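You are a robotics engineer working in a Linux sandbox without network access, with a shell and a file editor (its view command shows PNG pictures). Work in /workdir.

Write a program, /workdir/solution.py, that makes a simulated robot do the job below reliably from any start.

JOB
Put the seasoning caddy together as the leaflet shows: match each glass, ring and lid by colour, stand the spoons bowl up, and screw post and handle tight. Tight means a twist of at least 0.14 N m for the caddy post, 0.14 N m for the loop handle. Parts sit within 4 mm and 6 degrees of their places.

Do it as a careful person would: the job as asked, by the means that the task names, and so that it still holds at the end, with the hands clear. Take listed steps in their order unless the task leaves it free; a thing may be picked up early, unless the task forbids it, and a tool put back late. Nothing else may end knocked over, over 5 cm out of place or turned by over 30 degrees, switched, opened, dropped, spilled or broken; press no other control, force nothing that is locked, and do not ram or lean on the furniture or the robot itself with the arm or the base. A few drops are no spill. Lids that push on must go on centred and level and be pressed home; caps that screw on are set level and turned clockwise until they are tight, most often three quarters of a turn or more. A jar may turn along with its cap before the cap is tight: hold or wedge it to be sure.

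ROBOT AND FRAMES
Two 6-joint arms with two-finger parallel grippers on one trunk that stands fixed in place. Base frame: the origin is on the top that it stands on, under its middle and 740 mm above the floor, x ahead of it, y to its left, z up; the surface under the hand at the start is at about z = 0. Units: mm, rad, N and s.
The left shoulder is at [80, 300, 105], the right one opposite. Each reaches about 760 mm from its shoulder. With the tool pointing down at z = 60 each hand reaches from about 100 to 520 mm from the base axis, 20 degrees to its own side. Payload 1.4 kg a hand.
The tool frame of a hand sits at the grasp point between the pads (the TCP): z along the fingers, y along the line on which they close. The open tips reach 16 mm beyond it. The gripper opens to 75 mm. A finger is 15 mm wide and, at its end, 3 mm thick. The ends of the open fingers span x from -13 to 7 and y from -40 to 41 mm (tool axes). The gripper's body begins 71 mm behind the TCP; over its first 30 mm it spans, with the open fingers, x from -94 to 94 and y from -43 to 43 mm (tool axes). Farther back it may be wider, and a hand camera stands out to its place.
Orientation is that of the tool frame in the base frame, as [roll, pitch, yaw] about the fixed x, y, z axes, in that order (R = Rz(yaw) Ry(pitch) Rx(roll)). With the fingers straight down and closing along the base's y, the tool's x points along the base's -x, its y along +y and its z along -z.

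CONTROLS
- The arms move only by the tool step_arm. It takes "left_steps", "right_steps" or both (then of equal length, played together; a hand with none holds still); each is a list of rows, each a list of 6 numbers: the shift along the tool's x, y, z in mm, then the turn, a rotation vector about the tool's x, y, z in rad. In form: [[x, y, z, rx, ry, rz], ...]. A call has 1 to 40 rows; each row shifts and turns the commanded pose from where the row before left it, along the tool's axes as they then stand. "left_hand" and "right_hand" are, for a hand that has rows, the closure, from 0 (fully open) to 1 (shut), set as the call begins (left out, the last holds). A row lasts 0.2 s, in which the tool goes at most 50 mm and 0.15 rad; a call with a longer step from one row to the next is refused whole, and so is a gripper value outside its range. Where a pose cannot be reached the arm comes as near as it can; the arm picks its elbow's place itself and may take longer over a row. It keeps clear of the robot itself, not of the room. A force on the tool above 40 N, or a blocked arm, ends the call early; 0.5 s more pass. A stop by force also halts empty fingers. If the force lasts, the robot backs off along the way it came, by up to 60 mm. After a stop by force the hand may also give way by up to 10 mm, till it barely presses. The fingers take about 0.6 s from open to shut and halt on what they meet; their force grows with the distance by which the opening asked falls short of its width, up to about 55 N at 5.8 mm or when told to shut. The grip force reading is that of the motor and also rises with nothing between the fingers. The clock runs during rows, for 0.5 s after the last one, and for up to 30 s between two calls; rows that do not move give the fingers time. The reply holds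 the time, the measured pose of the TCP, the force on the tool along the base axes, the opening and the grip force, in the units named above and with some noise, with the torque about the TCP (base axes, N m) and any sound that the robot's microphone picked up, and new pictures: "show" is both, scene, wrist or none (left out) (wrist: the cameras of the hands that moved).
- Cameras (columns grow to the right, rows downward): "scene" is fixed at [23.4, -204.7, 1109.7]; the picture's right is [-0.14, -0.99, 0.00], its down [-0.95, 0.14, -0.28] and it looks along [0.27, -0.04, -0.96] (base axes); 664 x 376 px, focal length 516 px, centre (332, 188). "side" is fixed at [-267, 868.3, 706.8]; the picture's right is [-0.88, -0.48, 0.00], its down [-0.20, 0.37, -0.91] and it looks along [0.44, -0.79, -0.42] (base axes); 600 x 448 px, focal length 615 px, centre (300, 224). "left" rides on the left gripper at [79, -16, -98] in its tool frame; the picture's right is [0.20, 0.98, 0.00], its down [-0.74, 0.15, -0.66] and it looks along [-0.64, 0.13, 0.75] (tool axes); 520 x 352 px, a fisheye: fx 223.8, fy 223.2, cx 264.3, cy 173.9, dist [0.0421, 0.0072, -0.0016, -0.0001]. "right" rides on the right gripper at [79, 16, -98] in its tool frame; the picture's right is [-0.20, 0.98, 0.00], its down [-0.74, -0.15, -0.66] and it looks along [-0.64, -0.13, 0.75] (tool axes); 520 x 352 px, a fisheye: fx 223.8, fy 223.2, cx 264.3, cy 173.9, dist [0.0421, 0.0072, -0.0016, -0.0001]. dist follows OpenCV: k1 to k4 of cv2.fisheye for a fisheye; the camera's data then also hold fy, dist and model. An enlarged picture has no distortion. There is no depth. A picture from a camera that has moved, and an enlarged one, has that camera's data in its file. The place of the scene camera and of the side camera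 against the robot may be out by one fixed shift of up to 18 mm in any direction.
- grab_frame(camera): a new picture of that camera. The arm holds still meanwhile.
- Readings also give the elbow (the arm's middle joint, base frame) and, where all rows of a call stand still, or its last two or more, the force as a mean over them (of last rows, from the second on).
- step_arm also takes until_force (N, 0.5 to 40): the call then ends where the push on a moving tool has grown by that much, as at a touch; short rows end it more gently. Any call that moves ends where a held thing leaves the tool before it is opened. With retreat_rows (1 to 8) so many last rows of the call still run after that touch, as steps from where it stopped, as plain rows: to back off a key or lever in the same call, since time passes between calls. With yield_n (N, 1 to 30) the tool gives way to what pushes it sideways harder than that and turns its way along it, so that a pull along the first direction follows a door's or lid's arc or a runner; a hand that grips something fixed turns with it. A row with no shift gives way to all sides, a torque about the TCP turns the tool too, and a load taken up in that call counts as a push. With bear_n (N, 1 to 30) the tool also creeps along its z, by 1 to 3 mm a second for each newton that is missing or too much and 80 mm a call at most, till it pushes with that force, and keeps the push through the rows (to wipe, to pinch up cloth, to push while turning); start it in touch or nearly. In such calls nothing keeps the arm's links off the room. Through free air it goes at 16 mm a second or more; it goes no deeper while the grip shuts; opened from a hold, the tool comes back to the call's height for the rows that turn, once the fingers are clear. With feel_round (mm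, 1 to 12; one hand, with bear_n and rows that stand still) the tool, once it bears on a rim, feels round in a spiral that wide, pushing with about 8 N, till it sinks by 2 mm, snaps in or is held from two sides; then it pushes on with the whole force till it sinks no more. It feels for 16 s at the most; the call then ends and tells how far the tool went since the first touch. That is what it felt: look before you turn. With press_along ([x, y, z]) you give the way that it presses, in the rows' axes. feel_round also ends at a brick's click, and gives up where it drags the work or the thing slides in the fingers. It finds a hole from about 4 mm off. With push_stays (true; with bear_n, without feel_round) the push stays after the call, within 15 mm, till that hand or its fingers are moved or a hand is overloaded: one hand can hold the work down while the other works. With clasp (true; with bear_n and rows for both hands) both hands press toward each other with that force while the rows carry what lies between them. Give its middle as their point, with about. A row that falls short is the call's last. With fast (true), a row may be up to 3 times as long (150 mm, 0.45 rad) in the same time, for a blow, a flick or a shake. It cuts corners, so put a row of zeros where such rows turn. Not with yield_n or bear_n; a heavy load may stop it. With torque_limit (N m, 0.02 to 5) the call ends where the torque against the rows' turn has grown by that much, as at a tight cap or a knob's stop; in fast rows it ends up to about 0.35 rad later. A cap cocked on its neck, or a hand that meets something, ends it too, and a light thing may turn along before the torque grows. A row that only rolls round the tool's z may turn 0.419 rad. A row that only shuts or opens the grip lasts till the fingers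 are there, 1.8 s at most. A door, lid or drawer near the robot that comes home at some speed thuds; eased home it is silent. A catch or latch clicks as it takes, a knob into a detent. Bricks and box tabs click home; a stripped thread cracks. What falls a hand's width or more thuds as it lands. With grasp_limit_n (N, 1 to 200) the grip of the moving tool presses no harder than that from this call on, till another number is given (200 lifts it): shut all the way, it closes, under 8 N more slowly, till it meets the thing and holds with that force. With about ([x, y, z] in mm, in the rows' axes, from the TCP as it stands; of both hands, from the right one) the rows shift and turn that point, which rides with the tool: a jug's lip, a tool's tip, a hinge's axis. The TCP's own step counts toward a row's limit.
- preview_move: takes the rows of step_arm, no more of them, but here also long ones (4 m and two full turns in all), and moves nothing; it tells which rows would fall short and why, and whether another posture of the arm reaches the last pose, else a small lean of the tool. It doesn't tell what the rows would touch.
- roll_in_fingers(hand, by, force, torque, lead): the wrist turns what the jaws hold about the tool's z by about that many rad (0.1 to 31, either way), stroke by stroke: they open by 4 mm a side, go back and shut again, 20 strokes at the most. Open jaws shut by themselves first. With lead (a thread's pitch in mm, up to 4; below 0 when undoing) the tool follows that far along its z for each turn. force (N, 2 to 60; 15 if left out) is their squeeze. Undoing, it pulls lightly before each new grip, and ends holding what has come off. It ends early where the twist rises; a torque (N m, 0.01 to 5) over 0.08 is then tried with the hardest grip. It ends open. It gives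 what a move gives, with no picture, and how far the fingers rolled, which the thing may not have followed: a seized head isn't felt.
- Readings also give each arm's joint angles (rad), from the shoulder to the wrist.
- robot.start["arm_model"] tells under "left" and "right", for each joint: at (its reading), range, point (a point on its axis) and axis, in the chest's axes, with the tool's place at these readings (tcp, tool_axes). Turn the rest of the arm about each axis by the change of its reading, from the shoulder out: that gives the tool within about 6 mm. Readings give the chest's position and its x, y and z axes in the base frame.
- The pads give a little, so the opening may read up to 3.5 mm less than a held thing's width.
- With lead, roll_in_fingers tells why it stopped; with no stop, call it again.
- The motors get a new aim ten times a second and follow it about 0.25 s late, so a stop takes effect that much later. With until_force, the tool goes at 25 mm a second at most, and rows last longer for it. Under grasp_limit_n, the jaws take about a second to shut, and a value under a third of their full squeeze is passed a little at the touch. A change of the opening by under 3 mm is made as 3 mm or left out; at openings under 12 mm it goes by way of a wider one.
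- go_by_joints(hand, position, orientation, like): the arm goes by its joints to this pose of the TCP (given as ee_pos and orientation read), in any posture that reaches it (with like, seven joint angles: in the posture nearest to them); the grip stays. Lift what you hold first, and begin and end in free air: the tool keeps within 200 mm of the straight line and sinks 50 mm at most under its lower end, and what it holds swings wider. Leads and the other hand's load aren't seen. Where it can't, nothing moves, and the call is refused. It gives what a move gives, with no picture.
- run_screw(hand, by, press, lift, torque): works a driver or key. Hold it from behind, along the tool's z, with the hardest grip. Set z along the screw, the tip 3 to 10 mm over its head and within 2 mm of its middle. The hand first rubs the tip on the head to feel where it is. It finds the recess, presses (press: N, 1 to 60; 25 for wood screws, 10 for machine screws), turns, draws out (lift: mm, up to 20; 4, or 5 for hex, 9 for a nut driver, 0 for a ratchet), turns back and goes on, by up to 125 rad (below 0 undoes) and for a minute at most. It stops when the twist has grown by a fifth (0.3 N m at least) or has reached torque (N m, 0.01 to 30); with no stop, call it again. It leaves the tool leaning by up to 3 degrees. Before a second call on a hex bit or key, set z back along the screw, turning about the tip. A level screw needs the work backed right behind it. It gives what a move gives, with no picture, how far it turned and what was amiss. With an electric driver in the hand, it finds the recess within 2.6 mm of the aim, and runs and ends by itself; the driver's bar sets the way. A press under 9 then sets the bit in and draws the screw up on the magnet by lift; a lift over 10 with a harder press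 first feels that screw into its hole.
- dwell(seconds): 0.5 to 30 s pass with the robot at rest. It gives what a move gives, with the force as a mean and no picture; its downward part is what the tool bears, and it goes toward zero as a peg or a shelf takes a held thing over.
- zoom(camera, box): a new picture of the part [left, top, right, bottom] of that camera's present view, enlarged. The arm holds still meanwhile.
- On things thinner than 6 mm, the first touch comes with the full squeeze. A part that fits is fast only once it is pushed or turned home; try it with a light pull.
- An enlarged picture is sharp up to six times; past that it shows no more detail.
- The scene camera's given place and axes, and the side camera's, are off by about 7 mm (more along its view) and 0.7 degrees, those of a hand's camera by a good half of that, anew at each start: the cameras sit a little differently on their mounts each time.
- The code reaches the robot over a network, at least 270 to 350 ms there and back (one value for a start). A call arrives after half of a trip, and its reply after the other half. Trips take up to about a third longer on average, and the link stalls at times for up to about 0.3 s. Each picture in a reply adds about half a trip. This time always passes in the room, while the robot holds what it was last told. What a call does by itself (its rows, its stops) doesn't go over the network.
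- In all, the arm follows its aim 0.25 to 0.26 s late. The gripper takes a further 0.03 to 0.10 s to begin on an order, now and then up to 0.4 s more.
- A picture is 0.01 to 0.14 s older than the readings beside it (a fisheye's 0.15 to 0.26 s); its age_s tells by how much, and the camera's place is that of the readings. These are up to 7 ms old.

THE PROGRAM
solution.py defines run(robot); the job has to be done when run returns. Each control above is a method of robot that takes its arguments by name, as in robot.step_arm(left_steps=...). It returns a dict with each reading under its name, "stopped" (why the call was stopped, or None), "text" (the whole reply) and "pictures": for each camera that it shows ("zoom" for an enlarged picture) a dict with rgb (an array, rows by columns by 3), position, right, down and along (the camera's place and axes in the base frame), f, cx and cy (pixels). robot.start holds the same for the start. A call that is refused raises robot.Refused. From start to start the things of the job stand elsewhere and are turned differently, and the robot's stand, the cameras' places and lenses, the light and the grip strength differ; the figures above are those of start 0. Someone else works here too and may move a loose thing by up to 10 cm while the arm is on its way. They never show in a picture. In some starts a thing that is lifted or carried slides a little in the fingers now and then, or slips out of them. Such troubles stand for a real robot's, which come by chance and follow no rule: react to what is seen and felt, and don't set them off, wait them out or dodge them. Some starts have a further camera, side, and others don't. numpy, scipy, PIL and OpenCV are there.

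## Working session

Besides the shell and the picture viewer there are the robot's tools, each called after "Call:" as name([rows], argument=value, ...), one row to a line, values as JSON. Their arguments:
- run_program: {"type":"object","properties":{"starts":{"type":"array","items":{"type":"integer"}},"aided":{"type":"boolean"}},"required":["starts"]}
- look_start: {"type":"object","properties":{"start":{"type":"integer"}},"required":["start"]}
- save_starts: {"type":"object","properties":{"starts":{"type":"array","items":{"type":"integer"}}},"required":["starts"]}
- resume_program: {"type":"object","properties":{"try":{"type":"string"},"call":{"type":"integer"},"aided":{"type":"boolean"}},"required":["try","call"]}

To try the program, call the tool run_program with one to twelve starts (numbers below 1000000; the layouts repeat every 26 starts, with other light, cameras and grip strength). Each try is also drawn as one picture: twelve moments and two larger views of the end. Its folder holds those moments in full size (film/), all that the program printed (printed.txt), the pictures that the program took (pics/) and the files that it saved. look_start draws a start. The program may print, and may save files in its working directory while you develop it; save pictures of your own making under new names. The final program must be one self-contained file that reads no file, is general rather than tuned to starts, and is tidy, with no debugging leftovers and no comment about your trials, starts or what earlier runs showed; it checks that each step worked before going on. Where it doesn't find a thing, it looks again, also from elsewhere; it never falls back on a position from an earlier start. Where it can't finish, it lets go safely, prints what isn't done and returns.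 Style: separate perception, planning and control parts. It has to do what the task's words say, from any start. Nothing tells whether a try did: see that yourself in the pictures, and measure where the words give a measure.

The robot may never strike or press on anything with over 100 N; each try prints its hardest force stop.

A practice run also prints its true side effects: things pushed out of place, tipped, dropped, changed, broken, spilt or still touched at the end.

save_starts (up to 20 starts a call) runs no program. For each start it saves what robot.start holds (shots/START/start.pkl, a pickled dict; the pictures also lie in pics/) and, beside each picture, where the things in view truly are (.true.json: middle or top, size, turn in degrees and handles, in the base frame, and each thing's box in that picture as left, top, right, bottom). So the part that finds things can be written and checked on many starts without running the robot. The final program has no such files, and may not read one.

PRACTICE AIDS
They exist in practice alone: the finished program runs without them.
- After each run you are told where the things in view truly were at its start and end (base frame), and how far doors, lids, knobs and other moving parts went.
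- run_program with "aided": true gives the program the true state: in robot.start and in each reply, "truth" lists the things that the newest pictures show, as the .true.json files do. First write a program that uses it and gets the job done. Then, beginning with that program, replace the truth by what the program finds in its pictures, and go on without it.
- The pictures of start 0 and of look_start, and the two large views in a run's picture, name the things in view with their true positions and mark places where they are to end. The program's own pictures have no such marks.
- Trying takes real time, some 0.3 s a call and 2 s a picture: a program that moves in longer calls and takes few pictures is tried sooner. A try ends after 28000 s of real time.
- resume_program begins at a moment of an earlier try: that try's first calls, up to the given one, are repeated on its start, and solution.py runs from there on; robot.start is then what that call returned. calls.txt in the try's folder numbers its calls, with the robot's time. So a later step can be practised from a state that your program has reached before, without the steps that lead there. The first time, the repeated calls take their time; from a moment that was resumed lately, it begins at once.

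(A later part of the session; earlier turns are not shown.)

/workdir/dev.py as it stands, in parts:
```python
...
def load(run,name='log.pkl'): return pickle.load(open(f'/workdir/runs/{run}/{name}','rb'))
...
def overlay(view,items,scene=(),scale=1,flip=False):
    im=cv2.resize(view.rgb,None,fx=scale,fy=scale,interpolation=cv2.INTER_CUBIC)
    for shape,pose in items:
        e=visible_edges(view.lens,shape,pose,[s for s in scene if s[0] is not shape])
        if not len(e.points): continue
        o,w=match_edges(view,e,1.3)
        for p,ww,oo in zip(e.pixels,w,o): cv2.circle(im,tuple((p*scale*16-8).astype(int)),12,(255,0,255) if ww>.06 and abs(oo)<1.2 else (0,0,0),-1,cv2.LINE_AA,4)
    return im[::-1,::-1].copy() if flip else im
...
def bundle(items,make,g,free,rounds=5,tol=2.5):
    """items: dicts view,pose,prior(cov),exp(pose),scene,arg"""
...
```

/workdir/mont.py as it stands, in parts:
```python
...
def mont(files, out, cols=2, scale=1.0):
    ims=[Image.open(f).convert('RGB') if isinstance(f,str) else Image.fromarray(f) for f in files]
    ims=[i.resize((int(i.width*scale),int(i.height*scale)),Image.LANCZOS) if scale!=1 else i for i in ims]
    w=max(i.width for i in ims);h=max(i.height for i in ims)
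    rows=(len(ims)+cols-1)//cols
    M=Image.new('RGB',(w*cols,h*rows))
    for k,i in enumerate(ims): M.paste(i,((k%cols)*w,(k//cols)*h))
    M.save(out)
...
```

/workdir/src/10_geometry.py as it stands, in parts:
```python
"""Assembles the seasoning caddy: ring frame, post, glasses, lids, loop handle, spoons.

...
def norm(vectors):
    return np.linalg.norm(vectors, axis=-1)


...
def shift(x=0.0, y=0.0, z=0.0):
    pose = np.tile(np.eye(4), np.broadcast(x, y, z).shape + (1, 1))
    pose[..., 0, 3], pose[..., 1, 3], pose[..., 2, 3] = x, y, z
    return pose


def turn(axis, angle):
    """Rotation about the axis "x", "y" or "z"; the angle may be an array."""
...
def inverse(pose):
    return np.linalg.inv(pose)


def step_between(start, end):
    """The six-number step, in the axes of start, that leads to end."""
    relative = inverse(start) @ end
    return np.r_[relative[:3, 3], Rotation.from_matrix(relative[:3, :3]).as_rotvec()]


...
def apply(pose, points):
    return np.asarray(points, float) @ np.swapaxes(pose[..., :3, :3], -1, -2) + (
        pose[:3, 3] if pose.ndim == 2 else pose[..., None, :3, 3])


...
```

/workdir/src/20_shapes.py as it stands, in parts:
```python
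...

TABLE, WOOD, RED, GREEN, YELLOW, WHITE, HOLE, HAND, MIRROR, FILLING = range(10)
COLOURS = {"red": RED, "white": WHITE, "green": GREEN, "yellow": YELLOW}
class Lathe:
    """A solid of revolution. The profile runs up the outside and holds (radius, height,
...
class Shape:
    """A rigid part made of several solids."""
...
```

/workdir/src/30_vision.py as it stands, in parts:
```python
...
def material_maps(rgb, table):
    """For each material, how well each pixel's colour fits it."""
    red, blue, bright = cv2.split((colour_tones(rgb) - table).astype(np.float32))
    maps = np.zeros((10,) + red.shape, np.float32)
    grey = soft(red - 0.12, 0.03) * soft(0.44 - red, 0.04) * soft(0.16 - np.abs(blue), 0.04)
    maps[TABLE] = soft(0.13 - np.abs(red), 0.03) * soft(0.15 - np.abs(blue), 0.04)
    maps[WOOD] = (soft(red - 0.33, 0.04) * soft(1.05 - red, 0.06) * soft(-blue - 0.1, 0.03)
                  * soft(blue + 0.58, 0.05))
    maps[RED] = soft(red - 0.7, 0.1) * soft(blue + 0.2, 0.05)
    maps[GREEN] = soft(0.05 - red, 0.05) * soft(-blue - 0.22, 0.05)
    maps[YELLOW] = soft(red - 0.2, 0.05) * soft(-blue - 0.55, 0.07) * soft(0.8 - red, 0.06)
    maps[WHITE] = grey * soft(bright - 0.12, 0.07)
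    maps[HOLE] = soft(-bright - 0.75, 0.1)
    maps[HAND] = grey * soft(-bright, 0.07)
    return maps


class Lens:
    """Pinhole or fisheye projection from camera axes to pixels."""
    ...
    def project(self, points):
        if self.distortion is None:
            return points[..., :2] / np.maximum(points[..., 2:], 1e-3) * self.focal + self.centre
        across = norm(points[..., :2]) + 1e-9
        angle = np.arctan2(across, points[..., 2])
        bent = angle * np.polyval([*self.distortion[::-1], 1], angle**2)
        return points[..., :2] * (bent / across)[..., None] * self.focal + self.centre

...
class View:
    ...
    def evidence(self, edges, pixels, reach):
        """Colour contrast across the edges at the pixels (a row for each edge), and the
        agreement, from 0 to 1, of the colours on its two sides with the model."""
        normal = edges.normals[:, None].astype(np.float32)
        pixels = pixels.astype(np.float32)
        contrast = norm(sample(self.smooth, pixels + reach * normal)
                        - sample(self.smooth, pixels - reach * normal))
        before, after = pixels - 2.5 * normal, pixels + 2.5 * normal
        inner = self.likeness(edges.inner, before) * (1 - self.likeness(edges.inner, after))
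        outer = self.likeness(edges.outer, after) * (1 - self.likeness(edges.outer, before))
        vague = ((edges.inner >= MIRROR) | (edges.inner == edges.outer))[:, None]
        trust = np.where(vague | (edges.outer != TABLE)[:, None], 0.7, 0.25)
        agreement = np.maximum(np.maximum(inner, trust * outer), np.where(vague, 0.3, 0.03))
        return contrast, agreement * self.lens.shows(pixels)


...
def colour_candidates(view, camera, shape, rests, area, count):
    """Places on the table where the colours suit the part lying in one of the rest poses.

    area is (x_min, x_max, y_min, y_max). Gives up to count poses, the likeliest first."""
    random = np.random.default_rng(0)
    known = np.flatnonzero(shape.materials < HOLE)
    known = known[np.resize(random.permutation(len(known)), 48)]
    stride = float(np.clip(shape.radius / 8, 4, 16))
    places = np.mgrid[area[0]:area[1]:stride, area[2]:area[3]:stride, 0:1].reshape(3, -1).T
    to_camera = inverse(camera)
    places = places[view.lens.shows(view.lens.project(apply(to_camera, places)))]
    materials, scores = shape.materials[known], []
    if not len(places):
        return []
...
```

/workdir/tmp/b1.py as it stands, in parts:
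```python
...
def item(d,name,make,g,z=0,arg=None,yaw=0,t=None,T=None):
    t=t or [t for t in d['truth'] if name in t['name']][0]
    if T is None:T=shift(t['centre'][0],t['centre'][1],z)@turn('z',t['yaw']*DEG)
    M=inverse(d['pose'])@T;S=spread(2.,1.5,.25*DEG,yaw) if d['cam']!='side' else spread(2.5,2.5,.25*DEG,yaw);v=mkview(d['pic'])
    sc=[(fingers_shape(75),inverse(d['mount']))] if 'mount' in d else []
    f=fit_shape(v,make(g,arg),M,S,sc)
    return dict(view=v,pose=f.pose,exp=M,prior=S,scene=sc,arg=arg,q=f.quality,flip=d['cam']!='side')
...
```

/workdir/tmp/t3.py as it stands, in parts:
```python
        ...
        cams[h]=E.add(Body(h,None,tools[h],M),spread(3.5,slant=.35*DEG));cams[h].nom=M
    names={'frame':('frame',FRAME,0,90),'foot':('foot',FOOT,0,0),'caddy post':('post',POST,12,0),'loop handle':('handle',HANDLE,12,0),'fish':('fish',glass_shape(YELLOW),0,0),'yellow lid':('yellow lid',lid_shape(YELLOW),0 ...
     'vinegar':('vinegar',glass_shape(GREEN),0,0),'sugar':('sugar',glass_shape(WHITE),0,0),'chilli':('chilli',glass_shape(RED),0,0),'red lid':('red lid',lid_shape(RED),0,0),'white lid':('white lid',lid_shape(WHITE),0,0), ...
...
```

View /workdir/tmp/m.png

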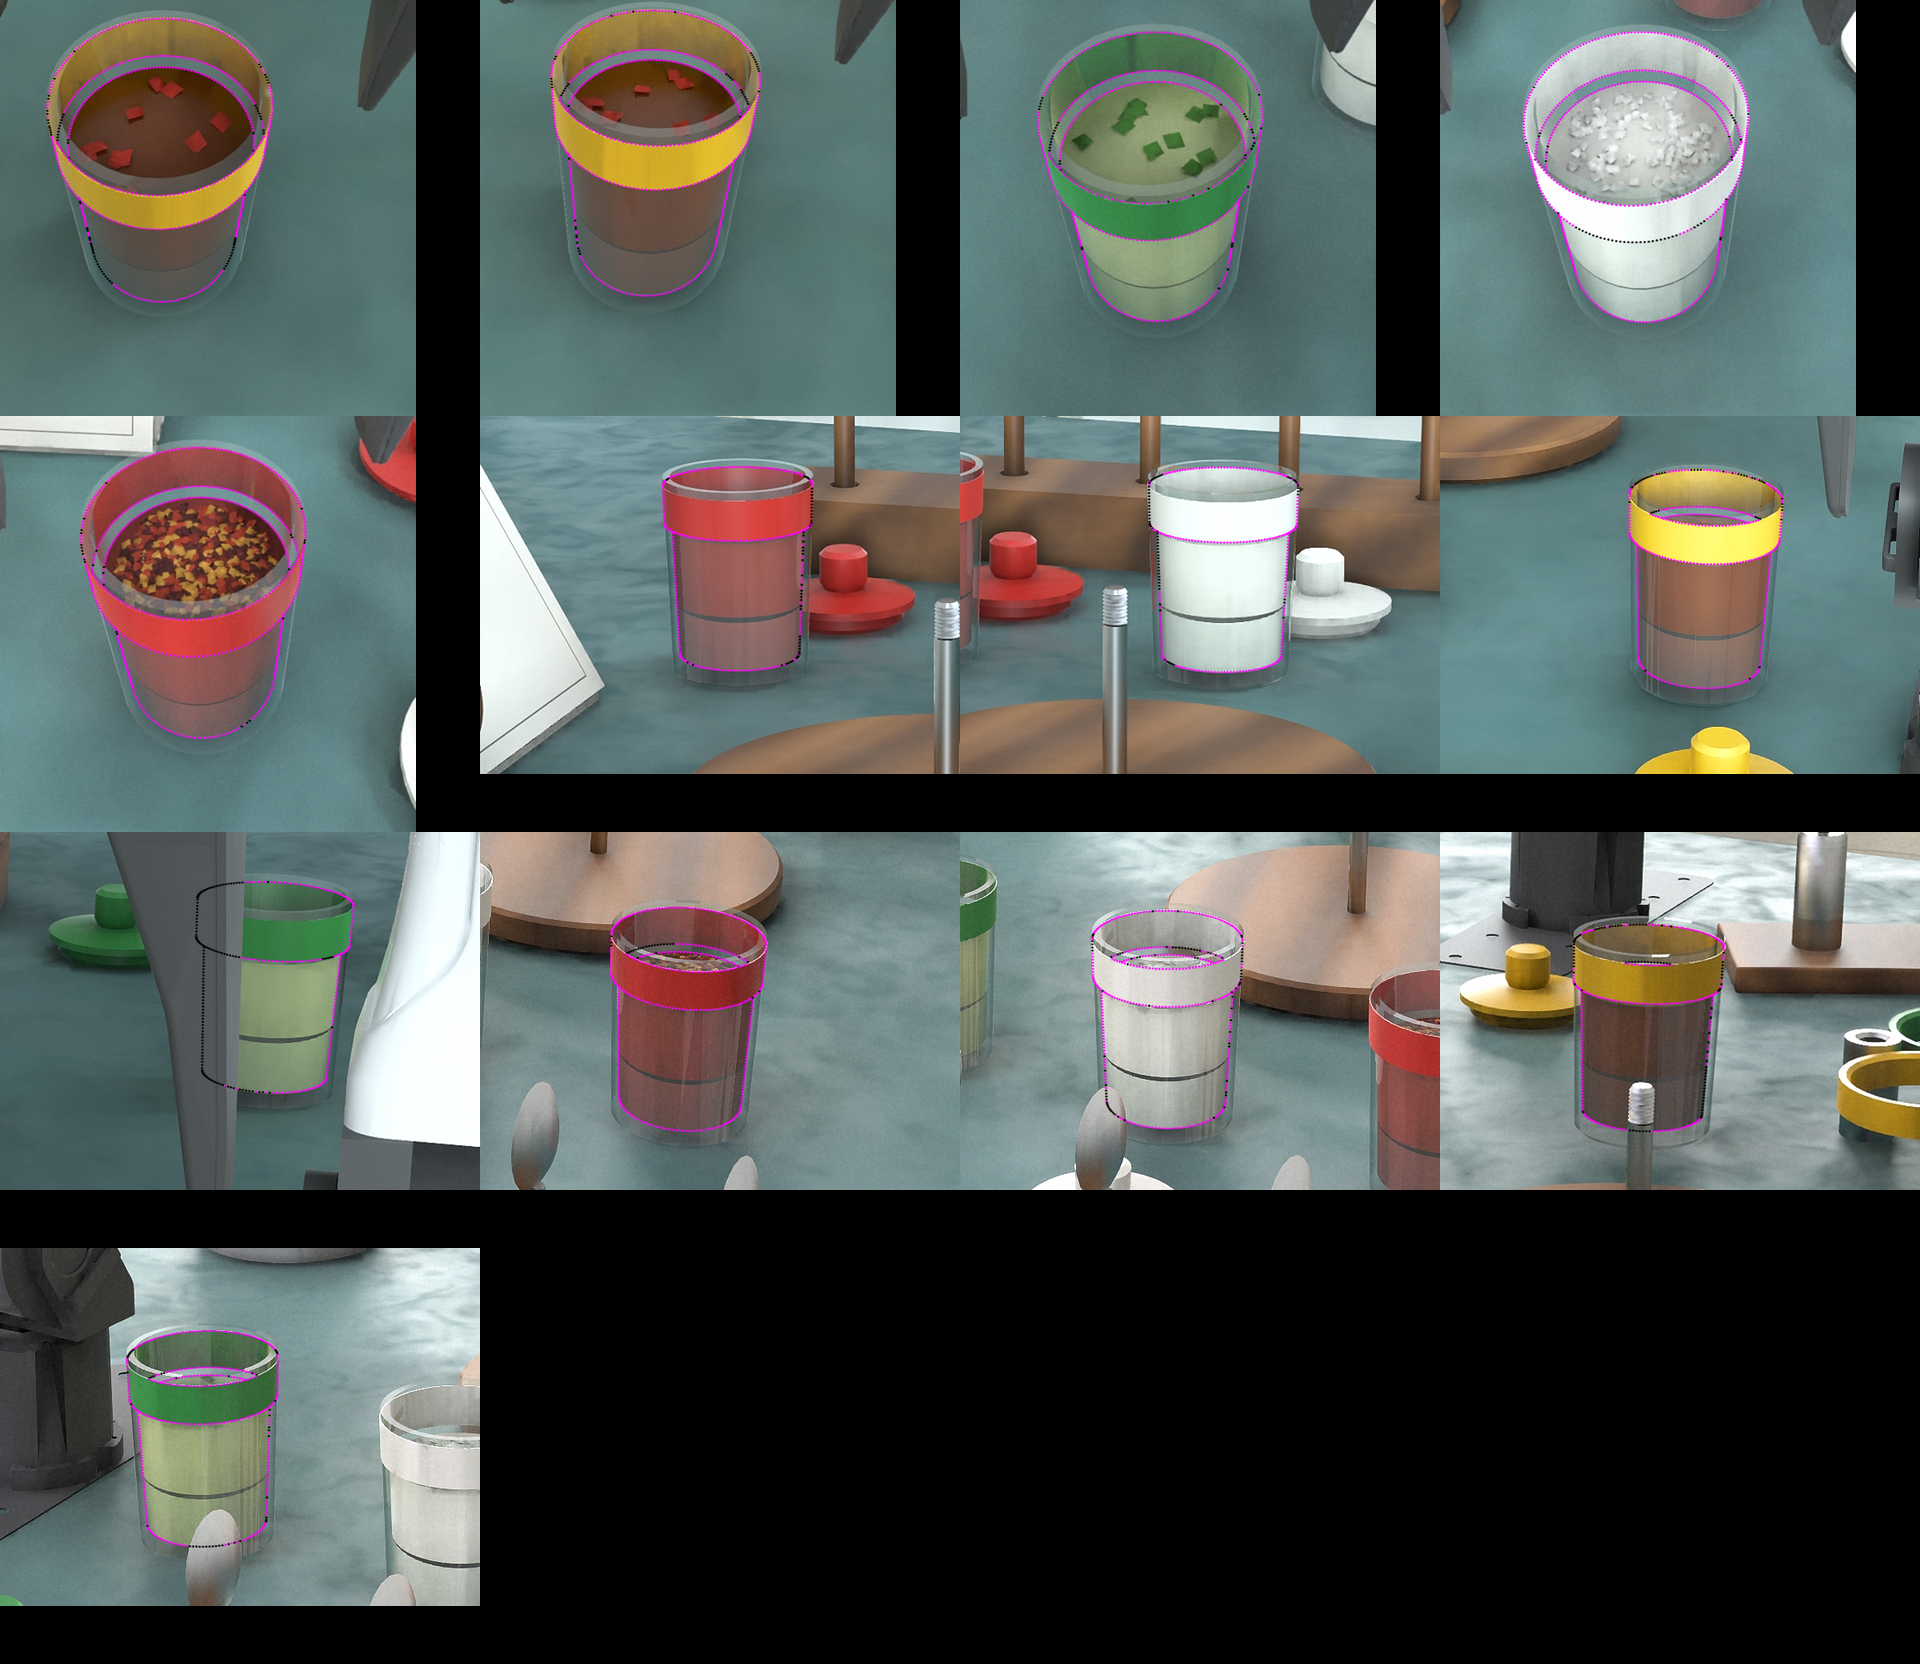

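```bash
cd /workdir; python3 - <<'EOF'
import re
p='src/20_shapes.py';s=open(p).read()
s=s.replace("HOLE, HAND, MIRROR, FILLING = range(10)","HOLE, HAND, STEEL, MIRROR, FILLING = range(11)")
open(p,'w').write(s)
p='src/30_vision.py';s=open(p).read()
s=s.replace("np.zeros((10,) + red.shape","np.zeros((FILLING + 1,) + red.shape").replace("maps[WHITE] = grey","maps[WHITE] = maps[STEEL] = grey").replace("edges.inner >= MIRROR","edges.inner >= STEEL")
s=s.replace("np.flatnonzero(shape.materials < HOLE)","np.flatnonzero((shape.materials <= WHITE) | (shape.materials == STEEL))")
open(p,'w').write(s)
EOF
cat > tmp/b2.py <<'EOF'
exec(open('tmp/b1.py').read().split("if __name__")[0])
ims=[]
def keepims(items,make,g,sel):
    for i in sel:
        it=items[i];im=overlay(it['view'],[(make(g,it['arg']),it['pose'])],it['scene'],flip=it['flip']);ims.append(im[:448,40:488] if im.shape[1]==520 else im[:,76:524])
    print([step_between(it['exp'],it['pose'])[:3].round(1).tolist() for it in items],[round(i['q'],2) for i in items])
def make(g,c): return Shape(Lathe([(0,0,MIRROR),(g['r'],0,MIRROR),(g['r'],g['z1'],MIRROR),(g['r2'],g['z2'],STEEL),(g['rs'],g['z2'],MIRROR),(g['rs'],g['z3'],MIRROR),(3,64,MIRROR),(0,64,STEEL)]))
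g=dict(r=10.85,z1=50.5,r2=9.4,z2=52,rs=4,z3=63)
items=[item(d,'post',make,g,12) for d in V if 'post' in d['tag']]
g=bundle(items,make,g,['r','z1','r2','z2','rs'],tol=3,rounds=4);keepims(items,make,g,[0,3,4])
def make(g,c): return Shape(Lathe([(0,0,MIRROR),(g['r'],0,MIRROR),(g['r'],g['z1'],STEEL),(g['r2'],g['z2'],STEEL),(0,g['z2'],STEEL)]),Lathe([(g['R']+g['t']*math.cos(a),g['t']*math.sin(a),STEEL) for a in np.linspace(0,2*math.pi,17)],shift(z=g['zc'])@turn('x',math.pi/2)))
g=dict(r=10.85,z1=14,r2=6,z2=21,R=26,t=4.5,zc=47.5)
items=[item(d,'handle',make,g,12,yaw=.03) for d in V if 'handle' in d['tag']]
g=bundle(items,make,g,list(g),tol=4,rounds=5);keepims(items,make,g,[0,3,4])
def make(g,c): return Shape(Lathe([(0,0,WOOD),(g['r0'],0,WOOD),(87,g['z1'],WOOD),(g['r2'],g['z2'],WOOD),(g['rs'],g['z2'],MIRROR),(g['rs'],g['z3'],STEEL),(g['rs'],79,STEEL),(3,80,STEEL),(0,80,STEEL)]))
g=dict(r0=87,z1=12,r2=85,z2=14,rs=4,z3=68.5)
items=[item(d,'foot',make,g) for d in V if 'foot' in d['tag']];items=items[:-2:3]+items[-2:]
g=bundle(items,make,g,list(g),tol=3,rounds=4);keepims(items,make,g,[1,-1])
mont(ims,'tmp/m.png',4,.8)
EOF
python3 tmp/b2.py
```

```text
med res 0.42 r=10.82(0.03) z1=50.23(0.08) r2=9.33(0.03) z2=52.10(0.06) rs=3.92(0.03)
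med res 0.39 r=10.82(0.03) z1=49.96(0.09) r2=9.29(0.03) z2=52.12(0.06) rs=3.89(0.03)
med res 0.36 r=10.82(0.03) z1=49.77(0.10) r2=9.27(0.03) z2=52.11(0.06) rs=3.88(0.03)
med res 0.34 r=10.82(0.03) z1=49.58(0.11) r2=9.26(0.03) z2=52.09(0.06) rs=3.88(0.04)
[[2.9, 0.4, -1.8], [4.1, 0.2, -2.3], [1.6, -0.6, 0.2], [0.6, -0.7, -0.7], [0.3, 1.9, -0.1], [0.4, -0.2, -0.1]] [np.float64(0.69), np.float64(0.75), np.float64(0.66), np.float64(0.79), np.float64(0.89), np.float64(0.93)]
med res 1.00 r=10.86(0.04) z1=13.99(0.11) r2=6.00(0.84) z2=21.34(1.18) R=25.41(0.06) t=4.44(0.03) zc=47.18(0.14)
med res 0.84 r=10.92(0.04) z1=13.95(0.10) r2=6.21(0.10) z2=21.32(0.15) R=25.20(0.06) t=4.43(0.02) zc=47.12(0.12)
med res 0.69 r=10.96(0.05) z1=13.93(0.10) r2=6.49(0.36) z2=21.15(0.45) R=25.11(0.06) t=4.44(0.02) zc=47.14(0.13)
med res 0.56 r=10.99(0.05) z1=13.93(0.10) r2=6.51(0.11) z2=21.37(0.24) R=25.05(0.06) t=4.46(0.03) zc=47.18(0.14)
med res 0.46 r=10.99(0.05) z1=13.90(0.11) r2=6.58(0.12) z2=21.41(0.25) R=25.01(0.07) t=4.46(0.03) zc=47.16(0.15)
[[2.9, -3.0, 2.2], [6.8, -0.4, -1.9], [1.3, -0.5, -2.1], [0.9, -0.6, -2.7], [-0.1, 2.1, 0.7], [0.5, -0.3, -0.0]] [np.float64(0.34), np.float64(0.39), np.float64(0.47), np.float64(0.54), np.float64(0.71), np.float64(0.64)]
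med res 0.22 r0=86.86(0.03) z1=12.29(0.11) r2=84.87(0.24) z2=14.20(0.24) rs=3.86(0.03) z3=67.50(0.20)
med res 0.21 r0=86.80(0.03) z1=12.66(0.12) r2=84.66(0.28) z2=14.65(0.25) rs=3.86(0.03) z3=67.48(0.16)
med res 0.21 r0=86.77(0.03) z1=12.96(0.13) r2=84.50(0.32) z2=15.01(0.26) rs=3.89(0.03) z3=67.72(0.16)
med res 0.20 r0=86.76(0.03) z1=13.14(0.14) r2=84.41(0.35) z2=15.23(0.27) rs=3.90(0.03) z3=67.90(0.16)
[[-2.9, -0.5, 1.6], [-3.5, 0.7, -0.7], [-3.8, 1.3, -1.2], [-4.0, 1.4, -0.9], [-4.9, 0.8, -0.3], [-0.2, -0.0, 0.7], [0.5, 0.2, 0.1], [0.4, 0.0, 0.3], [-1.1, -0.3, 0.6], [-0.9, -0.7, -0.3], [3.6, 0.8, 0.4], [-2.7, -0.8, 0.8]] [np.float64(0.9), np.float64(0.92), np.float64(0.94), np.float64(0.93), np.float64(0.95), np.float64(0.96), np.float64(0.95), np.float64(0.95), np.float64(0.91), np.float64(0.9), np.float64(0.79), np.float64(0.61)]
```

View /workdir/tmp/m.png

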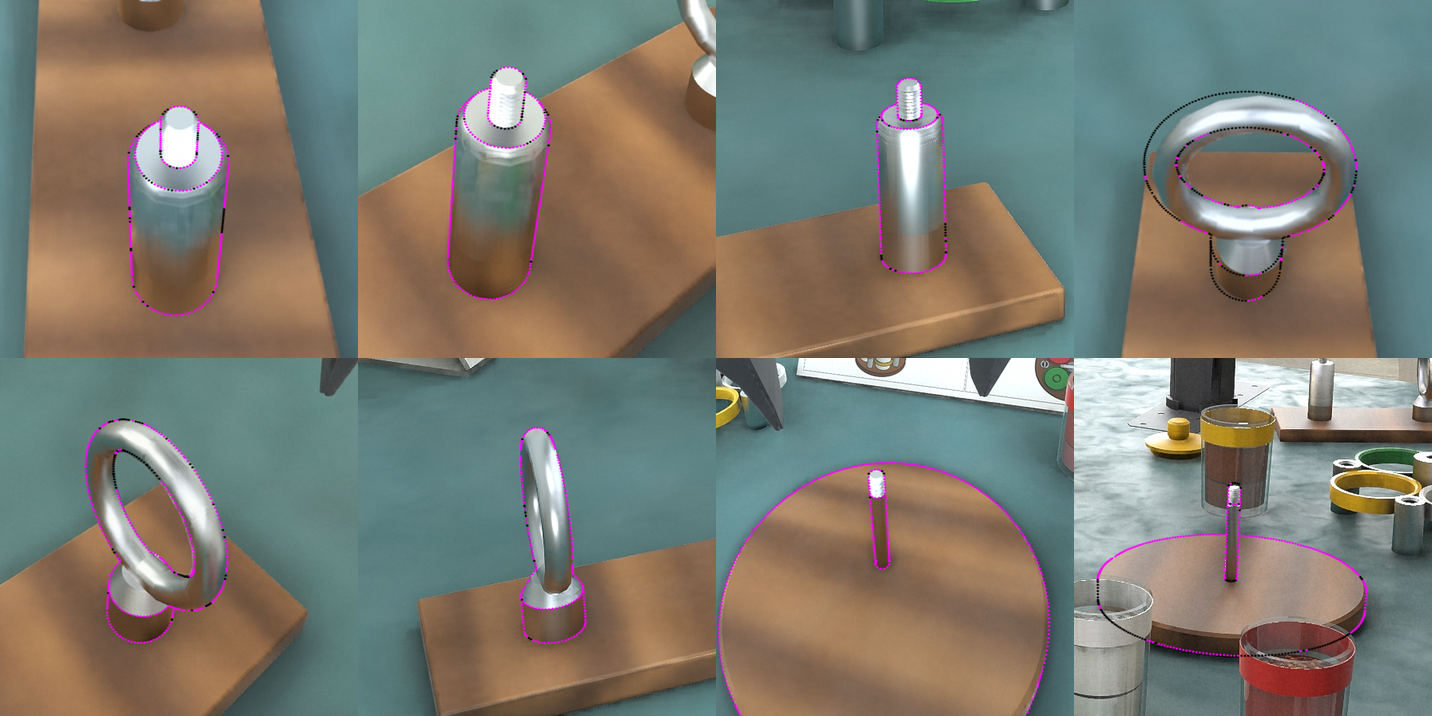

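```bash
cd /workdir; cat > tmp/b3.py <<'EOF'
exec(open('tmp/b2.py').read().split("def make(g,c)")[0])
def make(g,c): return Shape(Lathe([(0,0,MIRROR),(g['r'],0,MIRROR),(g['r'],g['z1'],STEEL),(g['r2'],g['z2'],STEEL),(0,g['z2'],STEEL)]),Lathe([(g['R']+g['t']*math.cos(a),g['t']*math.sin(a),STEEL) for a in np.linspace(0,2*math.pi,17)],shift(z=g['zc'])@turn('x',math.pi/2),g['Rv']/g['R']))
g=dict(r=10.9,z1=14,r2=6.5,z2=21.3,R=24.7,Rv=25,t=4.45,zc=47.2)
items=[item(d,'handle',make,g,12,yaw=.03) for d in V if 'handle' in d['tag']]
g=bundle(items,make,g,list(g),tol=3,rounds=5);keepims(items,make,g,[0,1,5])
def make(g,c): return Shape(Lathe([(0,0,WOOD),(g['r0'],0,WOOD),(g['r1'],g['z1'],WOOD),(g['rn'],g['z1']+1,MIRROR),(g['rn'],85,MIRROR),(0,85,MIRROR)]),Lathe([(g['a']*math.sin(a),g['zc']-g['c']*math.cos(a),MIRROR) for a in np.linspace(0,math.pi,17)],shift(y=g['o']),g['b']/g['a']))
g=dict(r0=4.3,r1=4.3,z1=69.5,rn=1.9,a=11,b=3,c=16,zc=99,o=0)
items=[]
for d in V:
    if 'spoon' in d['tag']:
        sp=[t for t in d['truth'] if 'spoon' in t['name'] and t['tilt']<1];lens=Lens.of(d['pic'])
        for t in sp:
            u=lens.project(apply(inverse(d['pose']),t['centre']))
            if norm(u-lens.size/2)<(150 if d['cam']!='side' else 60):
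                it=item(d,'',make,g,5,yaw=.03,t=t);it['scene']=it['scene']+[(Shape(box(30,30,31,WOOD)),it['exp']@shift(z=-5))];items.append(it)
g=bundle(items,make,g,list(g),tol=3,rounds=5);keepims(items,make,g,[0,2,-1])
def make(g,c): return Shape(box(g['l'],g['w'],g['h'],WOOD))
for nm,key,g in (('stand',('post','handle'),dict(l=150,w=75,h=12)),('rack',('spoon',),dict(l=240,w=45,h=31))):
    items=[]
    for d in V:
        if any(k in d['tag'] for k in key):
            P=np.array([t['centre'][:2] for t in d['truth'] if any(k in t['name'] for k in key)]);P=P[np.argsort(P[:,0])];a=P[-1]-P[0]
            it=item(d,'',make,g,yaw=.02,t=1,T=shift(*P.mean(0))@turn('z',math.atan2(a[1],a[0])));it['pose']=it['exp'];items.append(it)
    g=bundle(items,make,g,list(g),tol=25,rounds=11);keepims(items,make,g,[-1])
mont(ims,'tmp/m.png',4,.8)
for s in range(13):
    T=json.load(open(f'shots/{s}/pics/000_scene.true.json'));T=T if isinstance(T,list) else T['things']
    P={t['name']:t for t in T}
    if 'caddy post' in P and 'loop handle' in P:
        d=np.subtract(P['loop handle']['centre'],P['caddy post']['centre'])[:2];print(s,norm(d).round(1),round(math.atan2(d[1],d[0])/DEG),P['loop handle']['yaw']+90,[(t['yaw'],t['tilt']) for t in T if 'spoon' in t['name']])
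EOF
python3 tmp/b3.py | grep -v "^med res [1-9]" | cut -c1-330
```

```text
med res 0.59 r=10.91(0.05) z1=13.91(0.09) r2=6.67(0.14) z2=21.22(0.18) R=24.45(0.07) Rv=24.97(0.06) t=4.47(0.03) zc=47.08(0.11)
med res 0.52 r=10.91(0.05) z1=13.91(0.09) r2=6.96(0.24) z2=20.95(0.30) R=24.41(0.07) Rv=24.95(0.07) t=4.50(0.03) zc=47.09(0.12)
med res 0.47 r=10.93(0.05) z1=13.92(0.10) r2=6.96(0.27) z2=21.03(0.42) R=24.39(0.08) Rv=24.94(0.07) t=4.51(0.03) zc=47.08(0.14)
med res 0.42 r=10.93(0.05) z1=13.91(0.10) r2=6.93(0.28) z2=21.08(0.43) R=24.35(0.08) Rv=24.92(0.07) t=4.51(0.03) zc=47.03(0.14)
med res 0.41 r=10.93(0.05) z1=13.91(0.10) r2=6.90(0.26) z2=21.15(0.40) R=24.33(0.08) Rv=24.91(0.07) t=4.52(0.03) zc=47.00(0.14)
[[4.5, -0.6, -1.8], [6.8, -0.1, -2.6], [1.8, -1.5, 0.2], [1.4, -1.0, -1.8], [-1.3, 2.3, 1.4], [0.5, -0.4, -0.0]] [np.float64(0.7), np.float64(0.72), np.float64(0.73), np.float64(0.72), np.float64(0.83), np.float64(0.75)]
med res 0.40 r0=4.36(0.10) r1=4.32(0.05) z1=69.53(0.39) rn=1.96(0.05) a=11.01(0.09) b=2.81(0.12) c=15.82(0.11) zc=99.22(0.40) o=-0.35(0.07)
med res 0.30 r0=4.38(0.10) r1=4.32(0.05) z1=69.43(0.36) rn=1.97(0.05) a=11.02(0.09) b=2.78(0.14) c=15.77(0.11) zc=99.37(0.38) o=-0.45(0.07)
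med res 0.27 r0=4.39(0.10) r1=4.34(0.05) z1=69.32(0.34) rn=1.96(0.05) a=11.02(0.09) b=2.79(0.14) c=15.77(0.12) zc=99.46(0.35) o=-0.47(0.08)
med res 0.25 r0=4.39(0.10) r1=4.34(0.05) z1=69.23(0.34) rn=1.96(0.05) a=11.03(0.09) b=2.81(0.15) c=15.78(0.12) zc=99.52(0.36) o=-0.47(0.08)
med res 0.25 r0=4.39(0.10) r1=4.34(0.05) z1=69.20(0.34) rn=1.96(0.05) a=11.02(0.09) b=2.82(0.14) c=15.76(0.12) zc=99.62(0.36) o=-0.48(0.08)
[[1.5, 0.9, 1.5], [0.2, 2.4, 0.1], [0.6, 0.8, -0.4], [0.5, -4.4, -0.4], [0.7, -4.4, -0.9], [0.8, -4.4, -0.8], [1.1, -4.2, -0.3], [0.5, -0.1, 0.5], [0.7, -0.4, 0.3]] [np.float64(0.37), np.float64(0.35), np.float64(0.41), np.float64(0.59), np.float64(0.61), np.float64(0.56), np.float64(0.6), np.float64(0.6), np.float64(0.55)]
med res 0.67 l=154.32(0.48) w=73.44(0.18) h=11.74(0.16)
med res 0.48 l=157.05(0.51) w=73.67(0.18) h=11.19(0.17)
med res 0.47 l=159.82(0.53) w=73.61(0.19) h=11.28(0.17)
med res 0.40 l=161.18(0.53) w=73.56(0.19) h=11.40(0.17)
med res 0.36 l=162.65(0.55) w=73.64(0.19) h=11.33(0.17)
med res 0.34 l=162.97(0.55) w=73.63(0.19) h=11.37(0.17)
med res 0.30 l=162.99(0.56) w=73.56(0.19) h=11.50(0.18)
med res 0.25 l=163.00(0.58) w=73.41(0.19) h=11.73(0.18)
med res 0.21 l=163.30(0.61) w=73.32(0.19) h=11.83(0.18)
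med res 0.22 l=164.28(0.65) w=73.31(0.19) h=11.83(0.18)
[[0.2, -3.7, 0.4], [3.3, -5.9, 0.6], [6.3, -3.5, 0.1], [6.0, -6.2, 0.2], [4.3, -2.0, 1.6], [-6.2, -1.8, 1.2], [5.1, -2.1, 2.5], [-3.4, -1.7, 0.4], [-2.9, -0.7, 0.0], [-3.7, -1.3, -0.4], [-5.4, 1.1, 1.4], [-17.1, 3.5, -1.1]] [np.float64(0.91), np.float64(0.71), np.float64(0.64), np.float64(0.63), np.float64(0.81), np.float64(0.55
med res 0.85 l=232.01(1.10) w=59.97(0.15) h=31.75(0.10)
med res 0.42 l=228.62(1.12) w=60.18(0.15) h=31.88(0.10)
med res 0.30 l=229.77(1.23) w=60.23(0.15) h=31.95(0.10)
med res 0.23 l=233.11(1.31) w=60.13(0.15) h=32.02(0.10)
med res 0.18 l=233.38(1.32) w=60.14(0.15) h=32.03(0.10)
med res 0.17 l=233.37(1.32) w=60.15(0.15) h=32.04(0.11)
med res 0.17 l=233.34(1.32) w=60.15(0.15) h=32.05(0.11)
med res 0.16 l=233.35(1.32) w=60.16(0.15) h=32.05(0.11)
med res 0.14 l=233.31(1.32) w=60.16(0.15) h=32.04(0.11)
[[0.5, -2.1, 1.6], [-0.6, -3.5, 2.4], [3.5, -0.8, -0.8], [0.1, -1.5, -1.4], [-2.8, -0.5, -0.2], [-2.8, -0.4, -0.2], [3.3, 0.7, 0.1], [3.6, 1.0, 0.3], [0.6, -0.2, -0.1], [0.7, -0.3, -0.2], [-2.1, -0.5, 0.0], [-2.0, -0.7, 0.2]] [np.float64(0.58), np.float64(0.54), np.float64(0.48), np.float64(0.54), np.float64(0.34), np.float64(0.
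0 94.4 5 5.0 [(-95.0, 6), (-111.0, 0), (-111.0, 0), (-110.0, 0)]
1 95.6 16 16.0 [(-89.0, 0), (-89.0, 0), (-89.0, 0), (-89.0, 0)]
2 95.1 40 40.0 [(-87.0, 0), (-87.0, 0), (-87.0, 0), (-87.0, 0)]
3 94.4 27 27.0 [(-76.0, 0), (-76.0, 0), (-76.0, 0), (-76.0, 0)]
4 95.1 -22 -22.0 [(-69.0, 0), (-69.0, 0), (-69.0, 0), (-69.0, 0)]
5 95.0 1 1.0 [(-119.0, 0), (-119.0, 0), (-119.0, 0), (-119.0, 0)]
6 94.8 -7 -7.0 [(-60.0, 0), (-60.0, 0), (-60.0, 0), (-60.0, 0)]
7 95.0 1 1.0 [(-72.0, 0), (-72.0, 0), (-72.0, 0), (-72.0, 0)]
8 94.4 -15 -15.0 [(-108.0, 0), (-108.0, 0), (-108.0, 0), (-108.0, 0)]
9 95.5 31 31.0 [(-120.0, 0), (-120.0, 0), (-120.0, 0), (-120.0, 0)]
10 95.0 -1 0.0 [(-79.0, 0), (-79.0, 0), (-79.0, 0), (-79.0, 0)]
11 94.6 7 7.0 [(-120.0, 0), (-120.0, 0), (-120.0, 0), (-120.0, 0)]
12 95.3 27 27.0 [(-100.0, 0), (-100.0, 0), (-100.0, 0), (-100.0, 0)]
```

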